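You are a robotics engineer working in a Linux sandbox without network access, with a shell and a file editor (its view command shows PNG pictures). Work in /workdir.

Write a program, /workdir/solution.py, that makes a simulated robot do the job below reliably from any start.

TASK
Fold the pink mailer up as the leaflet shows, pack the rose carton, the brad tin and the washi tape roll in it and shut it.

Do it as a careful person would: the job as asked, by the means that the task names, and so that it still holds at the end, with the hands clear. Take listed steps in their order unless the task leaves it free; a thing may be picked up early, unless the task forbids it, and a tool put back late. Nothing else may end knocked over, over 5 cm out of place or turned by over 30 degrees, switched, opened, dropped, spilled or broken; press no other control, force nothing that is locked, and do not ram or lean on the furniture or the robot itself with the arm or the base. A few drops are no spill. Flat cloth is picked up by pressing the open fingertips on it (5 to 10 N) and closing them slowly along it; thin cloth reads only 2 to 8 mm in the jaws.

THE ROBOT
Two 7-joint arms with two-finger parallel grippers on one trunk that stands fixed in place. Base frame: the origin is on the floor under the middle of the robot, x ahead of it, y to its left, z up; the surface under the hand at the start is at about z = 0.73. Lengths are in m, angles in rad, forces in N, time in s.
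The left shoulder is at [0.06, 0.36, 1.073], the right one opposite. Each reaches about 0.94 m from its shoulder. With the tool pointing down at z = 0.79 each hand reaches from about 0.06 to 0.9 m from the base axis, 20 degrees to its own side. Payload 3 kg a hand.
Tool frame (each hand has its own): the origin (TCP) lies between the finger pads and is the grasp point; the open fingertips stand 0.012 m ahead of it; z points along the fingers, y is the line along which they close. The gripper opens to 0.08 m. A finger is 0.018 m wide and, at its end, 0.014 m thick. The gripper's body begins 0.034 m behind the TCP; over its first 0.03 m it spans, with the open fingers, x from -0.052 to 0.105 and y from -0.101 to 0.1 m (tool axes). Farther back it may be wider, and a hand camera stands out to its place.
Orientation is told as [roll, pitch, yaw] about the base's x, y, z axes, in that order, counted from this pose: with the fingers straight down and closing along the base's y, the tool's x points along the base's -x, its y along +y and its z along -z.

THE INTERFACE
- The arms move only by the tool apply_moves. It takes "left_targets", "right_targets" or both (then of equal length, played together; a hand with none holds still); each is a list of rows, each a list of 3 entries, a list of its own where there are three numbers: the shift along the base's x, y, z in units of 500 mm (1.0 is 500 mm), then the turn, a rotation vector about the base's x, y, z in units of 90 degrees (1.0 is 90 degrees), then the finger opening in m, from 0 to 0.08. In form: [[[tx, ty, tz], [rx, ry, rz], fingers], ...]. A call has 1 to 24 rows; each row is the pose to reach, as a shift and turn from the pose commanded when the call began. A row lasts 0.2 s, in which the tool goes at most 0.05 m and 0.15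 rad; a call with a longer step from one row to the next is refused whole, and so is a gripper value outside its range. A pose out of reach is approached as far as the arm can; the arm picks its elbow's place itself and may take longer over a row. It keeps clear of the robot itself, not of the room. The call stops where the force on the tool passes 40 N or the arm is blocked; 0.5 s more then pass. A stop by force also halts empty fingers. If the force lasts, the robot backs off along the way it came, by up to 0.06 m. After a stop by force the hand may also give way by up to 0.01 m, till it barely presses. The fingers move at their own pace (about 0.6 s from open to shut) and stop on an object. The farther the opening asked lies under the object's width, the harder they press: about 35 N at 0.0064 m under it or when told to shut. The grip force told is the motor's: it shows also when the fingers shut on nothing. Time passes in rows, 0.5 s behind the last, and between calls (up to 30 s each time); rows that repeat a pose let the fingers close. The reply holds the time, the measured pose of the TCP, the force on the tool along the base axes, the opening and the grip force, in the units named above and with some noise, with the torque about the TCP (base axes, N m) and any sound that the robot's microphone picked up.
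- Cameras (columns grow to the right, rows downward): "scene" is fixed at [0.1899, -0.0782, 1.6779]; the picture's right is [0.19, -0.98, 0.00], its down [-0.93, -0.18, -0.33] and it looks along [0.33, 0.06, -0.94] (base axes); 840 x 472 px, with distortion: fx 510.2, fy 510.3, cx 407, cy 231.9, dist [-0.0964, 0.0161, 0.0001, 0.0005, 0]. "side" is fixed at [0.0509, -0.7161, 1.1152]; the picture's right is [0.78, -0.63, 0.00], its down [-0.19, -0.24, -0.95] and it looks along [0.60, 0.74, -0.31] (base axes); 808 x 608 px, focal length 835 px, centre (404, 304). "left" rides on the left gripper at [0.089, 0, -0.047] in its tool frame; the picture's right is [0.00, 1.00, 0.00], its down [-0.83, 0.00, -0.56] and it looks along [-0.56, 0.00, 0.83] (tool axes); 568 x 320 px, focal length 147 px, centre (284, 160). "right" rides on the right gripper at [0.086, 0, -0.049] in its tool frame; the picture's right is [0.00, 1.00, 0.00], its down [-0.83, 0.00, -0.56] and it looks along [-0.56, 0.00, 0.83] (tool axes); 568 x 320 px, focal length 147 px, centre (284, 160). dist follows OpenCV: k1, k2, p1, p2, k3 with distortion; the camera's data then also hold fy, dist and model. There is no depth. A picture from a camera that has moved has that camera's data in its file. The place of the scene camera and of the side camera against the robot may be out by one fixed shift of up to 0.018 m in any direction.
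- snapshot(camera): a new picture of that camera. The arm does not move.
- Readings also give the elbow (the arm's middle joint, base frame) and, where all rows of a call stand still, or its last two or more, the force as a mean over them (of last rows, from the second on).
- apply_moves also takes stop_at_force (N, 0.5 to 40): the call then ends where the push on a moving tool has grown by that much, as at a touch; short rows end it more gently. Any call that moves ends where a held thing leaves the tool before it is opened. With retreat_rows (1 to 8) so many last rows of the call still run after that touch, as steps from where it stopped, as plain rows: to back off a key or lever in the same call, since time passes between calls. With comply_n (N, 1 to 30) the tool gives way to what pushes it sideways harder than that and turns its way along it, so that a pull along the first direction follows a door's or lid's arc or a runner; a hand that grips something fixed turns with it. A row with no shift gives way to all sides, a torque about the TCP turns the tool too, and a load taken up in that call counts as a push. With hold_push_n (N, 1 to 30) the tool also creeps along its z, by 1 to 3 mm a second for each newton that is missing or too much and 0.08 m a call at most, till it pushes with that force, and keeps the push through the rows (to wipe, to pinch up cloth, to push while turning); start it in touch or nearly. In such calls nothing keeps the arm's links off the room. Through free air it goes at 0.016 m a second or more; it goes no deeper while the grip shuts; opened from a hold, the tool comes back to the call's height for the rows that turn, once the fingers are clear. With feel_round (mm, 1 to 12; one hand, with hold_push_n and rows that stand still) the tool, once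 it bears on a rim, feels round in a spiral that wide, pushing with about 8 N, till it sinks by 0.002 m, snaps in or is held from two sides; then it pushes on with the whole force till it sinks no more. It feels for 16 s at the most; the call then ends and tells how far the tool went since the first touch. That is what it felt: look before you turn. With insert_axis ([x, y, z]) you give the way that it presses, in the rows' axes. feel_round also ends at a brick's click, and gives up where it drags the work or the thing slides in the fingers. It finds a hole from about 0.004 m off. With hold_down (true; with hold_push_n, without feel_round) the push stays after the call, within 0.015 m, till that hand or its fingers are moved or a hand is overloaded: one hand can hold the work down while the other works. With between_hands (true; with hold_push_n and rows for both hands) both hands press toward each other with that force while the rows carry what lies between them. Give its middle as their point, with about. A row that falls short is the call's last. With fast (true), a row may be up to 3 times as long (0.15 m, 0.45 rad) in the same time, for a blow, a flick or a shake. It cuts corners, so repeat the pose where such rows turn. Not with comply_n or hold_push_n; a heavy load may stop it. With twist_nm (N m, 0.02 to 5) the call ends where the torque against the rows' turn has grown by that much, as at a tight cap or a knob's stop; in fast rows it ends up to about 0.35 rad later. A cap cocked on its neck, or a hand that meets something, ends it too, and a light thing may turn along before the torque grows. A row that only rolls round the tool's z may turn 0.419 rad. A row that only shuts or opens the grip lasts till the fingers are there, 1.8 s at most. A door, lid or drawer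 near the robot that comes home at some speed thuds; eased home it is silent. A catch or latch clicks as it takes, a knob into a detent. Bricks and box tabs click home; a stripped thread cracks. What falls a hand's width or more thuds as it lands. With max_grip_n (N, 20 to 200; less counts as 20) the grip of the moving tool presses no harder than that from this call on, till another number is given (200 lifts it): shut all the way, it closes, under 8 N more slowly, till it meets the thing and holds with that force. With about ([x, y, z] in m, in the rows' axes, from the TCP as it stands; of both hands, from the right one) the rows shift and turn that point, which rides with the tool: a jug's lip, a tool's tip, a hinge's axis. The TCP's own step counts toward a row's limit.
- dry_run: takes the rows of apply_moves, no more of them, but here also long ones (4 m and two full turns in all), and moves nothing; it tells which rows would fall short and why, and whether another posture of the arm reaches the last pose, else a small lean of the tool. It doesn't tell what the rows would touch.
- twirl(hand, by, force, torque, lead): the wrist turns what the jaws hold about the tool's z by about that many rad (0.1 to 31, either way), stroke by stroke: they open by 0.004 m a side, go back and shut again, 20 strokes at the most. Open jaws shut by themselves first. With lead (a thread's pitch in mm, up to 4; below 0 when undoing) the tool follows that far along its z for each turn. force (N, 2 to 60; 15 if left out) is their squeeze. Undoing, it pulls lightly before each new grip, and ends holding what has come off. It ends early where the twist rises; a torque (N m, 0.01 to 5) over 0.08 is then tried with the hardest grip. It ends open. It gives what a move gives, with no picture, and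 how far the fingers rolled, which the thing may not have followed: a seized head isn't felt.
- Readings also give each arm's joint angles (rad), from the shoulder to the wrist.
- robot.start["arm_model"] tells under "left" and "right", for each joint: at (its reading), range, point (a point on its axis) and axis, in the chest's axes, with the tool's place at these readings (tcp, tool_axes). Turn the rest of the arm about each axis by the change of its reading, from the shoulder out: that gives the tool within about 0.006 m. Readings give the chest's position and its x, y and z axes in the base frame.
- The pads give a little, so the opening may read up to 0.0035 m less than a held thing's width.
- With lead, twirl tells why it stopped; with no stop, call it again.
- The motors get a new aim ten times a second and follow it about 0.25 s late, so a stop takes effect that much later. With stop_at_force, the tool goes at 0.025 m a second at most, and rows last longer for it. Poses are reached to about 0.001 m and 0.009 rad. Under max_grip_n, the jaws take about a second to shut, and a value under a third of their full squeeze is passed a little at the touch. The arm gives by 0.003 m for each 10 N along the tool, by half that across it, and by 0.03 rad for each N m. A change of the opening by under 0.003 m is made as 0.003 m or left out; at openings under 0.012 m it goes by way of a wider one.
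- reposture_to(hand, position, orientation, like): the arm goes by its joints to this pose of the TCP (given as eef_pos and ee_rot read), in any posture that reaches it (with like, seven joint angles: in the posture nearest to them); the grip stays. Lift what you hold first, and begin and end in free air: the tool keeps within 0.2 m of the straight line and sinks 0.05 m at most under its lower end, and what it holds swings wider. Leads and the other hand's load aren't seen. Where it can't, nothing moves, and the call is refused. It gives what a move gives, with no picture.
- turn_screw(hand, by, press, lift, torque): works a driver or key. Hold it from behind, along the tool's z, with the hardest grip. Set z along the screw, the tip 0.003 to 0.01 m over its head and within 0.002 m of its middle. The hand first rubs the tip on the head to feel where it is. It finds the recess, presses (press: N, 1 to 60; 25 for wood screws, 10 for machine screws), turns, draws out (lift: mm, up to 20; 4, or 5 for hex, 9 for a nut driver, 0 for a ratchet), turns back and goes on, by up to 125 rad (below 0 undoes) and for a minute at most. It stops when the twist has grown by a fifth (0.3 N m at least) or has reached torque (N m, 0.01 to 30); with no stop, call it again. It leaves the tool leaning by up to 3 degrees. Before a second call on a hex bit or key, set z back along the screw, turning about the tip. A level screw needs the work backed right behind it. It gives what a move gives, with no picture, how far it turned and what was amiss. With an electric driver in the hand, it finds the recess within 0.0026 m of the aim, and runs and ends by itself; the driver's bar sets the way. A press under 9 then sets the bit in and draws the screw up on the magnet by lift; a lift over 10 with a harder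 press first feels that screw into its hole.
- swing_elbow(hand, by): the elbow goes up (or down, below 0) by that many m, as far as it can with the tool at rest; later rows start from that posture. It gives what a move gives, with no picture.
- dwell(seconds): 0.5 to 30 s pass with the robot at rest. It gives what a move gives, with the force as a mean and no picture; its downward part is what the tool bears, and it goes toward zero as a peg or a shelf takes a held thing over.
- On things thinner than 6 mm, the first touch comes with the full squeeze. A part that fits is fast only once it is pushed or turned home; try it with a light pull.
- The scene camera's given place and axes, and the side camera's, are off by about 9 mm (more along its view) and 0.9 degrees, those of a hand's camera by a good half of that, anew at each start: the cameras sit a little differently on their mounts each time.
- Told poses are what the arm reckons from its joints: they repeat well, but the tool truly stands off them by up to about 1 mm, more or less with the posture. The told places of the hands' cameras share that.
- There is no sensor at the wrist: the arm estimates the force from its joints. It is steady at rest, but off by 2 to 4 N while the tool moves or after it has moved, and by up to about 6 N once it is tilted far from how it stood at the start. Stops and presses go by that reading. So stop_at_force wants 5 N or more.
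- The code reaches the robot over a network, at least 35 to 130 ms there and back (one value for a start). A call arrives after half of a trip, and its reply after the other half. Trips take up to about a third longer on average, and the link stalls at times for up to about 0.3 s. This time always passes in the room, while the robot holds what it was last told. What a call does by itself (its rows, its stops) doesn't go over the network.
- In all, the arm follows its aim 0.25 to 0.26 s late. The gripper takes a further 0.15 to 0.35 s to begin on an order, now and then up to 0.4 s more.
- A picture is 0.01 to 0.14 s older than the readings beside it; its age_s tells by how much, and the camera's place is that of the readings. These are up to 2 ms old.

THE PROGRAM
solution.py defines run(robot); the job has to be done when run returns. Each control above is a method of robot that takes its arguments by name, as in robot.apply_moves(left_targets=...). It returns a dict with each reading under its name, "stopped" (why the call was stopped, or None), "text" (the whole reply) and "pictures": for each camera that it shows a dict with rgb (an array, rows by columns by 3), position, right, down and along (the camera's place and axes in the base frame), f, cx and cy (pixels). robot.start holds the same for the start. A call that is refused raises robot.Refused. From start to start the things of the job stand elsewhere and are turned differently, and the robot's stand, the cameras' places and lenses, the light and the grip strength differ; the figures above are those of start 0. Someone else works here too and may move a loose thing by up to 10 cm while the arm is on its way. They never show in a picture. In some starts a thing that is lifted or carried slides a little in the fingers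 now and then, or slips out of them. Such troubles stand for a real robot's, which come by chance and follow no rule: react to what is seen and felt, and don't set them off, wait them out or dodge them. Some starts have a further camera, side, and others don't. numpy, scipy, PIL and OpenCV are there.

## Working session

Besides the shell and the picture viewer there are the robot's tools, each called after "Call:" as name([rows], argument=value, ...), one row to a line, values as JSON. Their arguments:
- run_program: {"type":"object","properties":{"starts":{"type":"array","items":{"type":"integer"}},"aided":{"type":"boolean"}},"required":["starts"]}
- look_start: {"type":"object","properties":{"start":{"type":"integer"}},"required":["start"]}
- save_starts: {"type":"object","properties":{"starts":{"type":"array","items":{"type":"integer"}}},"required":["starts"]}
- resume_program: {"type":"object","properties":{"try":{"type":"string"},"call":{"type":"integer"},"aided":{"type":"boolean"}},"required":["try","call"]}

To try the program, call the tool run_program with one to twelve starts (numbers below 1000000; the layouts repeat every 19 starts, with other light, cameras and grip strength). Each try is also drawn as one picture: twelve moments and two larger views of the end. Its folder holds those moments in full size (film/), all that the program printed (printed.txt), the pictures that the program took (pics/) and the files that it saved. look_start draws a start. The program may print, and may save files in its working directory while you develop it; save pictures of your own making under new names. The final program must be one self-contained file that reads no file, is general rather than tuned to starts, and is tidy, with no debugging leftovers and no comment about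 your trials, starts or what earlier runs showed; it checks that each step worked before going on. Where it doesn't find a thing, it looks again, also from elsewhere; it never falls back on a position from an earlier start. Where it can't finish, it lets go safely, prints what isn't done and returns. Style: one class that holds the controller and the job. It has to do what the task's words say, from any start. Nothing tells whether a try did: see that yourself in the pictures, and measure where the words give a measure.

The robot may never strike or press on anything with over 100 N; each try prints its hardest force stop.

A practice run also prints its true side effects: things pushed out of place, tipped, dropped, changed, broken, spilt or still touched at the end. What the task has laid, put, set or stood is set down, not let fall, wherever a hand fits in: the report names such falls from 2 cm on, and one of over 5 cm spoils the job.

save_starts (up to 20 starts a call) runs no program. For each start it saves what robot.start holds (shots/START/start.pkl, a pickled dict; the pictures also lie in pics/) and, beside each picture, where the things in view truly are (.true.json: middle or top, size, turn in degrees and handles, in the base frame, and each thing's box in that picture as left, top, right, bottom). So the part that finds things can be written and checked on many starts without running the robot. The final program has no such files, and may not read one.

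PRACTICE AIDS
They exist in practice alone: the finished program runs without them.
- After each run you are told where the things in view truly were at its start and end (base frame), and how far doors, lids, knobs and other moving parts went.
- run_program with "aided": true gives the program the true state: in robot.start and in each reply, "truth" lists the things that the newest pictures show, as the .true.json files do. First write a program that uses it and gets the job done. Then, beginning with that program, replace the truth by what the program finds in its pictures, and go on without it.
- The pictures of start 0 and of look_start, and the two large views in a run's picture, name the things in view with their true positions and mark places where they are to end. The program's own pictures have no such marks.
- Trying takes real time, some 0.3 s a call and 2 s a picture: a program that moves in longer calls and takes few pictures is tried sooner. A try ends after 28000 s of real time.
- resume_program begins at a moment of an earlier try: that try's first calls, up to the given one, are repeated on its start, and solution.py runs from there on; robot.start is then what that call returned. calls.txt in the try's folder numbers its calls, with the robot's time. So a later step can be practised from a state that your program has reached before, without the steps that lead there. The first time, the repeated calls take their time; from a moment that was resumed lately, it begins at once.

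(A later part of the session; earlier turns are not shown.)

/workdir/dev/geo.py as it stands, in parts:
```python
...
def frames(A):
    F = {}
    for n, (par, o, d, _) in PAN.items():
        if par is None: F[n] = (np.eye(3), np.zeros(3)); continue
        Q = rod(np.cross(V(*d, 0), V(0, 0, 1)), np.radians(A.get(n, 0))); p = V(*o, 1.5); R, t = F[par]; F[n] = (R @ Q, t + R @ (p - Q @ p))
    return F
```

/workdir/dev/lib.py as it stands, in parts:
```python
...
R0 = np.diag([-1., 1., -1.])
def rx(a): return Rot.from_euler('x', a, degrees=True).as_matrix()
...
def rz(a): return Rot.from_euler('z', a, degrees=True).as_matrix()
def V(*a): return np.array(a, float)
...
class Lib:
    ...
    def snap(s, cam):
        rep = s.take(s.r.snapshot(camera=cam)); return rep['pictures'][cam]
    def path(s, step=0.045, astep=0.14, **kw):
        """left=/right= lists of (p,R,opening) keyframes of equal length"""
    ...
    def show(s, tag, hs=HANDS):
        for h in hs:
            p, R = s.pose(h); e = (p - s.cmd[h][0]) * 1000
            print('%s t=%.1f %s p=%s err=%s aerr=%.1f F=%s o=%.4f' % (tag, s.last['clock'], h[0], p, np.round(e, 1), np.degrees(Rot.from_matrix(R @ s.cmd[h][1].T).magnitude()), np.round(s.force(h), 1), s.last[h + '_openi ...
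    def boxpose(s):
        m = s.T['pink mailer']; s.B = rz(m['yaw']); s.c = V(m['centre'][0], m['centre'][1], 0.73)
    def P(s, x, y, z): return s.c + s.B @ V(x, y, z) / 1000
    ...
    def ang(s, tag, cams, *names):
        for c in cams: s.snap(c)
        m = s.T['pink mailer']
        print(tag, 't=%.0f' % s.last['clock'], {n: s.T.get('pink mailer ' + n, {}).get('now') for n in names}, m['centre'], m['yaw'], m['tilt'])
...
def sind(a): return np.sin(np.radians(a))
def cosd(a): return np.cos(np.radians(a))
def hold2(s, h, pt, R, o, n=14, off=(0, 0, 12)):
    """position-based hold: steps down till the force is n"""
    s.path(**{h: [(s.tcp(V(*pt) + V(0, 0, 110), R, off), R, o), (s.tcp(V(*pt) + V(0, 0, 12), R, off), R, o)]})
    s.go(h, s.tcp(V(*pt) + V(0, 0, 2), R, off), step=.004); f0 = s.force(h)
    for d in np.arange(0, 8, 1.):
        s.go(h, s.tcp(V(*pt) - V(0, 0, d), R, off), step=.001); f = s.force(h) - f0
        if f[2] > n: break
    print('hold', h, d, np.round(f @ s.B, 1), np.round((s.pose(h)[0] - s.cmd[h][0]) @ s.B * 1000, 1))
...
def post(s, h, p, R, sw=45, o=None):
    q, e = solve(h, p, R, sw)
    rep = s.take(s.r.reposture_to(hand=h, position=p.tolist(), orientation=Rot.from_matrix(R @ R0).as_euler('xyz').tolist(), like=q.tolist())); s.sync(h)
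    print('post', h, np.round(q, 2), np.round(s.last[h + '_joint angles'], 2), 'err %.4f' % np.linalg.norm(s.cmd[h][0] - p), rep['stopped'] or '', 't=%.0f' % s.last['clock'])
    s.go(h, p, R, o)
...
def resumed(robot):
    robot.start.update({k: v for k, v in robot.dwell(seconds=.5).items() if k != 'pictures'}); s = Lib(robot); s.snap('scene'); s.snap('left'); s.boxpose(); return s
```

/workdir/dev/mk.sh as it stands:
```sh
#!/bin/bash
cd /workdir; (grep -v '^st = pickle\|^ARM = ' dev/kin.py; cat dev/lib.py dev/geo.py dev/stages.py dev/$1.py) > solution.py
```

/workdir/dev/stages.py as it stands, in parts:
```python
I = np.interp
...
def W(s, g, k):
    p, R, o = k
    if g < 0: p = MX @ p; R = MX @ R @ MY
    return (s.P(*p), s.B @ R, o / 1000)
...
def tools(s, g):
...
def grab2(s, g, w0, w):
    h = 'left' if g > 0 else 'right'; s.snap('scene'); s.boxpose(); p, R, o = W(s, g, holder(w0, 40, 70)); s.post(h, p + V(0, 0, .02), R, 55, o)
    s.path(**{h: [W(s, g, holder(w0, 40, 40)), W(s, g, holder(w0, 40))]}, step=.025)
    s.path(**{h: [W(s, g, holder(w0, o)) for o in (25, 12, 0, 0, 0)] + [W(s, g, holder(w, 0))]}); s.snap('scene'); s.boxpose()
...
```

```bash
cd /workdir
cat >> dev/stages.py <<'EOF'
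def Wh(s, h, k): return (s.P(*k[0]), s.B @ k[1], k[2] / 1000)
def pack(s):
    h = 'left'
    for name, w, X, Y, off, tilt in (('rose carton', 40, -23, 21, -8, 8), ('brad tin', 44, 22, 24, 0, 8), ('washi tape roll', 44, -1, -20, 0, 0)):
        s.snap('scene'); s.boxpose(); t = s.T[name]; print(t); c = V(*t['centre']); Rl = rx(tilt) @ rz(90) @ R0; yb = np.degrees(np.arctan2(s.B[1, 0], s.B[0, 0]))
        yaw = yb + ((t['yaw'] + 90 - yb + 90) % 180 - 90) if 'carton' in name else yb
        Q = rz(yaw); R = Q @ Rl; tipz = .736 + .0115; p = V(c[0], c[1], tipz) + Q @ V(0, off, 0) / 1000 - R[:, 2] * .012
        s.post(h, p + V(0, 0, .09), R, 25, .065); s.go(h, p + V(0, 0, .03)); s.go(h, p, step=.01); s.path(left=[(p, R, 0)] * 2, max_grip_n=20); print('grip', s.last['left_opening'], s.last['left_grasp_force'])
        s.go(h, p + V(0, 0, .1), step=.03)
        def k(z, o=0): return Wh(s, h, (V(X, Y + off, z) - Rl[:, 2] * 12, Rl, o))
        s.path(left=[k(110), k(30)], step=.03); s.go(h, *k(15.2), step=.004); s.show('set', [h]); s.path(left=[k(15.2, w + 4)] * 3 + [k(100, w + 4)], step=.02)
        if 'carton' in name:
            def q(x, z): return Wh(s, h, (V(x, Y - 4, z) - Rl[:, 2] * 12, Rl, 0))
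            s.path(left=[q(22, 60), q(22, 15)], step=.02); s.go(h, *q(-11, 15), step=.005); s.path(left=[q(0, 15), q(0, 100)], step=.03)
        s.snap(h); print(name, np.round((V(*s.T[name]['centre']) - s.c) @ s.B * 1000), s.T[name]['yaw'], s.T['pink mailer']['centre'])
    s.path(left=[s.cmd[h]], max_grip_n=200)
def fold_tuck(s, g, l0):
    h, m, go, log = tools(s, g); N = ('lid', 'tuck flap')
    def k(l, e, lean, o, d=28, up=0):
        """rear pad's tip edge on the tuck's outer face"""
        Rf, t = frames({'back': 89, 'lid': l, 'tuck': e})['tuck']; c = Rf @ V(25, 204 + d, 0) + t; R = rx(lean) @ rz(180) @ R0
        return c - R @ V(0, -max(o, 3) / 2, 12) + V(0, 0, up), R, o
    l1 = -18
    def pre(up): p, R, o = k(l0, 0, -10, 3, up=up); return p, R, 50
    p, R, o = W(s, g, pre(60)); s.post(h, p, R, 35, o); go(pre(0), step=.02); s.snap(h)
    a, b = pre(0), k(l1, 0, l1, 0); go(*[(a[0] + (b[0] - a[0]) * t, rx(-10 + (l1 + 10) * t) @ rz(180) @ R0, o) for t, o in ((.2, 35), (.5, 22), (.8, 12), (1, 0), (1, 0), (1, 0))]); s.ang('pinched', ['scene', h], *N)
    def k1(e): l = I(e, [0, 58], [l1, l0]); return k(l, e, l + e, 0)
    go(*[k1(e) for e in np.linspace(0, 58, 10)[1:]]); s.ang('58', ['scene', h], *N); s.show('')
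    def k2(e): return k(l0, e, I(e, [58, 100, 135], [l0 + 58, l0 + 45, l0 + 40]), I(e, [58, 62, 80], [0, 10, 14]))
    a0 = 58
    for e in (90, 132): go(*[k2(x) for x in np.linspace(a0, e, 9)[1:]]); a0 = e; s.ang(str(e), ['scene', h], *N)
    go(*[k2(x) for x in (115, 100, 85, 70)]); p, R, o = k2(70); go((p + V(0, 8, 70), R, o)); s.ang('rel', ['scene', h], *N)
def fold_wing(s, g, l0, l1=None):
    h, m, go, log = tools(s, g); N = ('lid', 'tuck flap', 'left lid wing', 'right lid wing')
    def k(l, e, o, back=0, gam=48):
        Rf, t = frames({'back': 89, 'lid': l, 'wingR': e})['wingR']; z = -V(sind(gam), cosd(gam), 0); x = V(cosd(gam), -sind(gam), 0)
        return Rf @ (V(101, 168, 1.5) - back * z) + t, Rf @ np.c_[x, np.cross(z, x), z], o
    p, R, o = W(s, g, k(l0, 0, 50, 70)); s.post(h, p, R, 45, o); go(k(l0, 0, 50), step=.02); s.snap(h)
    go(*[k(l0, 0, o) for o in (35, 22, 12, 0, 0, 0)]); s.ang('pinched', ['scene', h], *N)
    go(*[k(l0, e, 0) for e in np.linspace(0, 95, 14)[1:]]); s.ang('max', ['scene', h], *N); s.show('')
    go(*[k(l0, e, 0) for e in np.linspace(95, 52, 6)[1:]], k(l0, 52, 20), k(l0, 52, 30), k(l0, 52, 30), k(l0, 52, 30, 70)); s.ang('rel', ['scene', h], *N)
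EOF
cat > dev/e20.py <<'EOF'
def run(robot):
    s = resumed(robot)
    R = s.B @ rz(90) @ R0; s.hold2('left', (-80, -10, 56), R, 0, n=22); s.go('left', s.P(-80, -10, 180)); s.ang('seat', ['scene', 'left'], 'left wall top', 'lid')
    pack(s)
    s.go('left', s.P(-200, -60, 220)); grab2(s, 1, 89, 89); l0 = s.T['pink mailer lid']['now']
    fold_tuck(s, 1, l0); fold_wing(s, 1, s.T['pink mailer lid']['now'])
EOF
dev/mk.sh e20; tail -3 runs/033_start13/calls.txt
```

```text
355 416.8 s snapshot
356 416.9 s snapshot
357 417.0 s snapshot
```

```bash
cd /workdir && ls dev runs && cat dev/mk.sh
```

```text
dev:
e1.py
e10.py
e11.py
e12.py
e13.py
e14.py
e15.py
e16.py
e17.py
e18.py
e19.py
e2.py
e20.py
e3.py
e4.py
e5.py
e6.py
e7.py
e8.py
e9.py
fit2.py
fitcoll.py
geo.py
kin.py
lib.py
mk.sh
model.py
rect.py
stages.py
t1.py
t2.py
t3.py
t4.py
t5.py
t6.py
t7.py

runs:
002_start16
003_start2
004_start7
005_start7
006_start6
007_start6
008_start6
009_start6
010_start13
011_start4
012_start13
013_start13
014_start13
015_start13
016_start13
017_start13
018_start13
019_start13
020_start13
021_start13
022_start13
023_start13
024_start13
025_start13
026_start13
027_start13
028_start13
029_start13
030_start13
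031_start13
032_start13
033_start13
#!/bin/bash
cd /workdir; (grep -v '^st = pickle\|^ARM = ' dev/kin.py; cat dev/lib.py dev/geo.py dev/stages.py dev/$1.py) > solution.py
```

```bash
cd /workdir && cat dev/lib.py && cat dev/kin.py
```

```text
import numpy as np, cv2, json, pickle, time
from scipy.spatial.transform import Rotation as Rot
np.set_printoptions(precision=4, suppress=True, linewidth=200)
R0 = np.diag([-1., 1., -1.])
def rx(a): return Rot.from_euler('x', a, degrees=True).as_matrix()
def ry(a): return Rot.from_euler('y', a, degrees=True).as_matrix()
def rz(a): return Rot.from_euler('z', a, degrees=True).as_matrix()
def V(*a): return np.array(a, float)
HANDS = ('left', 'right'); ARM = {}
class Lib:
    def __init__(s, robot):
        s.r = robot; s.last = robot.start; s.cmd = {}; s.T = {}; s.n = 0
        for h in HANDS:
            p, R = s.pose(h); s.cmd[h] = [p, R, s.last[h + '_opening']]
        s.take(robot.start)
        if 'arm_model' in robot.start: ARM.update({h: Arm(robot.start['arm_model'][h]) for h in HANDS})
        else: ARM.update({h: Arm(m) for h, m in pickle.load(open('/workdir/shots/0/start.pkl', 'rb'))['arm_model'].items()})
    def take(s, rep):
        if 'left_eef_pos' in rep: s.last = rep
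        t = rep.get('truth')
        if t:
            if isinstance(t, dict):
                for v in t.values():
                    if isinstance(v, dict): v = v.get('things', [])
                    if isinstance(v, list):
                        for x in v: s.T[x['name']] = x
            else:
                for x in t: s.T[x['name']] = x
        return rep
    def pose(s, h):
        return np.array(s.last[h + '_eef_pos'], float), Rot.from_euler('xyz', s.last[h + '_ee_rot']).as_matrix() @ R0
    def force(s, h): return np.array(s.last[h + '_ft_force'])
    def sync(s, h): s.cmd[h][0], s.cmd[h][1] = s.pose(h)
    def snap(s, cam):
        rep = s.take(s.r.snapshot(camera=cam)); return rep['pictures'][cam]
    def path(s, step=0.045, astep=0.14, **kw):
        """left=/right= lists of (p,R,opening) keyframes of equal length"""
        keys = {h: kw.pop(h) for h in HANDS if h in kw}
        cur = {h: list(s.cmd[h]) for h in keys}; rows = {h: [] for h in keys}
        for i in range(len(next(iter(keys.values())))):
            n = 1; tgt = {}
            for h in keys:
                k = keys[h][i]; k = [cur[h][j] if k[j] is None else k[j] for j in range(3)]; tgt[h] = k
                n = max(n, int(np.ceil(np.linalg.norm(k[0] - cur[h][0]) / step)), int(np.ceil(Rot.from_matrix(k[1] @ cur[h][1].T).magnitude() / astep)))
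            for h in keys:
                k = tgt[h]; w = Rot.from_matrix(k[1] @ cur[h][1].T).as_rotvec()
                for j in range(1, n + 1):
                    rows[h].append([cur[h][0] + (k[0] - cur[h][0]) * j / n, Rot.from_rotvec(w * j / n).as_matrix() @ cur[h][1], k[2]])
                cur[h] = k
        N = len(next(iter(rows.values()))); nc = int(np.ceil(N / 24)); a = 0
        for c in range(nc):
            b = int(round(N * (c + 1) / nc)); args = dict(kw)
            for h in keys:
                p0, Q0, _ = s.cmd[h]
                args[h + '_targets'] = [[((p - p0) / .5).tolist(), (Rot.from_matrix(R @ Q0.T).as_rotvec() / (np.pi / 2)).tolist(), float(np.clip(o, 0, .08))] for p, R, o in rows[h][a:b]]
            rep = s.take(s.r.apply_moves(**args)); s.n += 1
            for h in keys: s.cmd[h] = list(rows[h][b - 1])
            a = b
            if rep['stopped']:
                print('   STOP', rep['stopped'])
                for h in keys: s.sync(h)
                break
            if any(np.linalg.norm(s.pose(h)[0] - s.cmd[h][0]) > .014 for h in keys):
                print('   SHORT'); s.tail(rep); s.show('   ', keys); print([s.last[h + '_joint angles'] for h in keys])
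                raise SystemError('short')
        return rep
    def go(s, h, p=None, R=None, o=None, **kw): return s.path(**{h: [(p, R, o)]}, **kw)
    def show(s, tag, hs=HANDS):
        for h in hs:
            p, R = s.pose(h); e = (p - s.cmd[h][0]) * 1000
            print('%s t=%.1f %s p=%s err=%s aerr=%.1f F=%s o=%.4f' % (tag, s.last['clock'], h[0], p, np.round(e, 1), np.degrees(Rot.from_matrix(R @ s.cmd[h][1].T).magnitude()), np.round(s.force(h), 1), s.last[h + '_opening']))
    def boxpose(s):
        m = s.T['pink mailer']; s.B = rz(m['yaw']); s.c = V(m['centre'][0], m['centre'][1], 0.73)
    def P(s, x, y, z): return s.c + s.B @ V(x, y, z) / 1000
    def angles(s, tag=''):
        print(tag, 'ANG', {n[12:].replace('right ', 'R').replace('left ', 'L'): t['now'] for n, t in s.T.items() if 'now' in t}, {k: s.T['pink mailer'][k] for k in ('centre', 'yaw', 'tilt')})
    def press(s, h, n=8, rows=6, **kw):
        o = s.cmd[h][2]
        rep = s.take(s.r.apply_moves(**{h + '_targets': [[[0, 0, 0], [0, 0, 0], o]] * rows}, hold_push_n=n, **kw))
        if rep['stopped']: print('   STOP', rep['stopped'])
        return rep
    def tail(s, rep): print('      ', [l for l in rep['text'].split('\n') if not l.startswith(('left', 'right', 'chest', 'clock'))])
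    def tcp(s, pt, R, off): return s.P(*pt) - R @ V(*off) / 1000
    def ang(s, tag, cams, *names):
        for c in cams: s.snap(c)
        m = s.T['pink mailer']
        print(tag, 't=%.0f' % s.last['clock'], {n: s.T.get('pink mailer ' + n, {}).get('now') for n in names}, m['centre'], m['yaw'], m['tilt'])
    def hold(s, h, pt, R, o, n=10, off=(0, 0, 12)):
        s.path(**{h: [(s.tcp(V(*pt) + V(0, 0, 110), R, off), R, o), (s.tcp(V(*pt) + V(0, 0, 12), R, off), R, o)]})
        s.go(h, s.tcp(V(*pt) + V(0, 0, 2), R, off), step=.004)
        s.press(h, n, 10, hold_down=True); s.sync(h)
def sind(a): return np.sin(np.radians(a))
def cosd(a): return np.cos(np.radians(a))
def hold2(s, h, pt, R, o, n=14, off=(0, 0, 12)):
    """position-based hold: steps down till the force is n"""
    s.path(**{h: [(s.tcp(V(*pt) + V(0, 0, 110), R, off), R, o), (s.tcp(V(*pt) + V(0, 0, 12), R, off), R, o)]})
    s.go(h, s.tcp(V(*pt) + V(0, 0, 2), R, off), step=.004); f0 = s.force(h)
    for d in np.arange(0, 8, 1.):
        s.go(h, s.tcp(V(*pt) - V(0, 0, d), R, off), step=.001); f = s.force(h) - f0
        if f[2] > n: break
    print('hold', h, d, np.round(f @ s.B, 1), np.round((s.pose(h)[0] - s.cmd[h][0]) @ s.B * 1000, 1))
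Lib.hold2 = hold2
def chain(L, A):
    """tip (outward, up), last panel's angle of a chain hinged at (0, 1.5)"""
    p = V(0, 1.5); t = 0
    for l, a in zip(L, A): t += a; p = p + l * V(cosd(t), sind(t))
    return p, t
def edge_pt(L, A, tilt, slide, pre):
    """finger's leading lower edge (outward, up) for a chain at angles A"""
    p, t = chain(L, A); c = p + 1.5 * V(sind(t), -cosd(t)); b = max(t, 90 - tilt)
    return c - slide * V(cosd(b), sind(b)) - pre * V(cosd(t), sind(t))

def post(s, h, p, R, sw=45, o=None):
    q, e = solve(h, p, R, sw)
    rep = s.take(s.r.reposture_to(hand=h, position=p.tolist(), orientation=Rot.from_matrix(R @ R0).as_euler('xyz').tolist(), like=q.tolist())); s.sync(h)
    print('post', h, np.round(q, 2), np.round(s.last[h + '_joint angles'], 2), 'err %.4f' % np.linalg.norm(s.cmd[h][0] - p), rep['stopped'] or '', 't=%.0f' % s.last['clock'])
    s.go(h, p, R, o)
Lib.post = post
def sw(s): return [round(swivel(h, np.array(s.last[h + '_joint angles']))) for h in HANDS]
Lib.sw = sw
def stroke(s, h, key, a0, a1, d=3): return s.path(**{h: [key(a) for a in np.linspace(a0, a1, int(abs(a1 - a0) / d) + 2)[1:]]})
def resumed(robot):
    robot.start.update({k: v for k, v in robot.dwell(seconds=.5).items() if k != 'pictures'}); s = Lib(robot); s.snap('scene'); s.snap('left'); s.boxpose(); return s
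import numpy as np, pickle
from scipy.spatial.transform import Rotation as Rot
R0 = np.diag([-1., 1., -1.])
def rod(a, t):
    K = np.array([[0, -a[2], a[1]], [a[2], 0, -a[0]], [-a[1], a[0], 0]]); return np.eye(3) + np.sin(t) * K + (1 - np.cos(t)) * K @ K
def rx(a): return rod((1, 0, 0), np.radians(a))
def ry(a): return rod((0, 1, 0), np.radians(a))
def rz(a): return rod((0, 0, 1), np.radians(a))
class Arm:
    def __init__(s, m, chest=(0, 0, 1.0731)):
        s.at = np.array(m['at']); s.lim = np.array(m['range']); s.pt = np.array(m['point']) + chest; s.ax = np.array(m['axis']); s.ax /= np.linalg.norm(s.ax, axis=1)[:, None]
        s.tcp = np.array(m['tcp']) + chest; s.R = Rot.from_matrix(np.array(m['tool_axes']).T).as_matrix()
    def fk(s, q):
        R = np.eye(3); t = np.zeros(3); P = []; A = []
        for i in range(7):
            P.append(R @ s.pt[i] + t); A.append(R @ s.ax[i]); Q = rod(s.ax[i], q[i] - s.at[i]); t = t + R @ (s.pt[i] - Q @ s.pt[i]); R = R @ Q
        return R @ s.tcp + t, R @ s.R, np.array(P), np.array(A)
    def ik(s, p, R, q, it=30, lock3=None):
        q = q.copy()
        for _ in range(it):
            c, Q, P, A = s.fk(q); e = np.r_[p - c, .3 * Rot.from_matrix(R @ Q.T).as_rotvec()]
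            if np.linalg.norm(e) < 2e-4: break
            J = np.vstack([np.cross(A, c - P).T, .3 * A.T])
            if lock3 is not None: J[:, 2] = 0; q[2] = lock3
            d = J.T @ np.linalg.solve(J @ J.T + 1e-4 * np.eye(6), e); q += d * min(1, .4 / np.abs(d).max())
        return q, np.linalg.norm(e)
    def follow(s, q, p1, R1, n=8, **kw):
        p0, Q0, _, _ = s.fk(q); w = Rot.from_matrix(R1 @ Q0.T).as_rotvec()
        for k in range(1, n + 1): q, e = s.ik(p0 + (p1 - p0) * k / n, Rot.from_rotvec(w * k / n).as_matrix() @ Q0, q, **kw)
        return q, e
st = pickle.load(open('/workdir/shots/0/start.pkl', 'rb'))
ARM = {h: Arm(st['arm_model'][h]) for h in ('left', 'right')}
SH = {'left': np.array([.06, .36, 1.073]), 'right': np.array([.06, -.36, 1.073])}
def swivel(h, q):
    c, R, P, A = ARM[h].fk(q); u = P[5] - SH[h]; u /= np.linalg.norm(u); up = np.array([0, 0, 1.]) - u * u[2]; up /= np.linalg.norm(up)
    out = np.cross(up, u) * (1 if h == 'left' else -1); e = P[3] - SH[h]
    return np.degrees(np.arctan2(e @ out, e @ up))
def solve(h, p, R, sw, q=None):
    """IK with the elbow swung out by sw degrees"""
    a = ARM[h]
    if q is None:
        q = np.array([.1, .4, -.0, 2.2, 0, .6, 0.]); c, Q, _, _ = a.fk(q); w = Rot.from_matrix(R @ Q.T).as_rotvec()
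        s0 = swivel(h, q)
        for k in range(1, 9): q, e = solve(h, c + (p - c) * k / 8, Rot.from_rotvec(w * k / 8).as_matrix() @ Q, s0 + (sw - s0) * min(1, k / 4), q)
        q[6] = (q[6] + 3.93) % (2 * np.pi) - 3.93
        return q, e
    q = q.copy()
    for _ in range(25):
        c, Q, P, A = a.fk(q); s0 = swivel(h, q); e = np.r_[p - c, .3 * Rot.from_matrix(R @ Q.T).as_rotvec(), .003 * (sw - s0)]
        if np.linalg.norm(e) < 3e-4: break
        J = np.vstack([np.cross(A, c - P).T, .3 * A.T, [.003 * (swivel(h, q + 1e-4 * np.eye(7)[i]) - s0) / 1e-4 if i < 4 else 0 for i in range(7)]])
        d = J.T @ np.linalg.solve(J @ J.T + 1e-4 * np.eye(7), e); q += d * min(1, .3 / np.abs(d).max())
    return q, np.linalg.norm(e)
def margin(h, q): return np.minimum(q - ARM[h].lim[:, 0], ARM[h].lim[:, 1] - q)
def segd(a, b, c, d):
    t = np.linspace(0, 1, 12)[:, None]; P = a + (b - a) * t; u = d - c; s = np.clip((P - c) @ u / (u @ u + 1e-12), 0, 1)[:, None]; return np.linalg.norm(P - c - s * u, axis=1).min()
def caps(h, q):
    c, R, P, A = ARM[h].fk(np.array(q)); sg = -1 if h == 'left' else 1; W = P[5]; n = A[5] * sg; f = A[4] * sg; z = R[:, 2]; J = c - .208 * z
    return [(W + .085 * n, W + .06 * n - .22 * f, .05), (W, W + .04 * n, .055), (J - .02 * z, J + .07 * z, .05), (W, J, .05), (W - .22 * f, P[3], .065)]
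def armgap(ql, qr): return min(segd(a, b, c, d) - r - s for a, b, r in caps('left', ql) for c, d, s in caps('right', qr))
```

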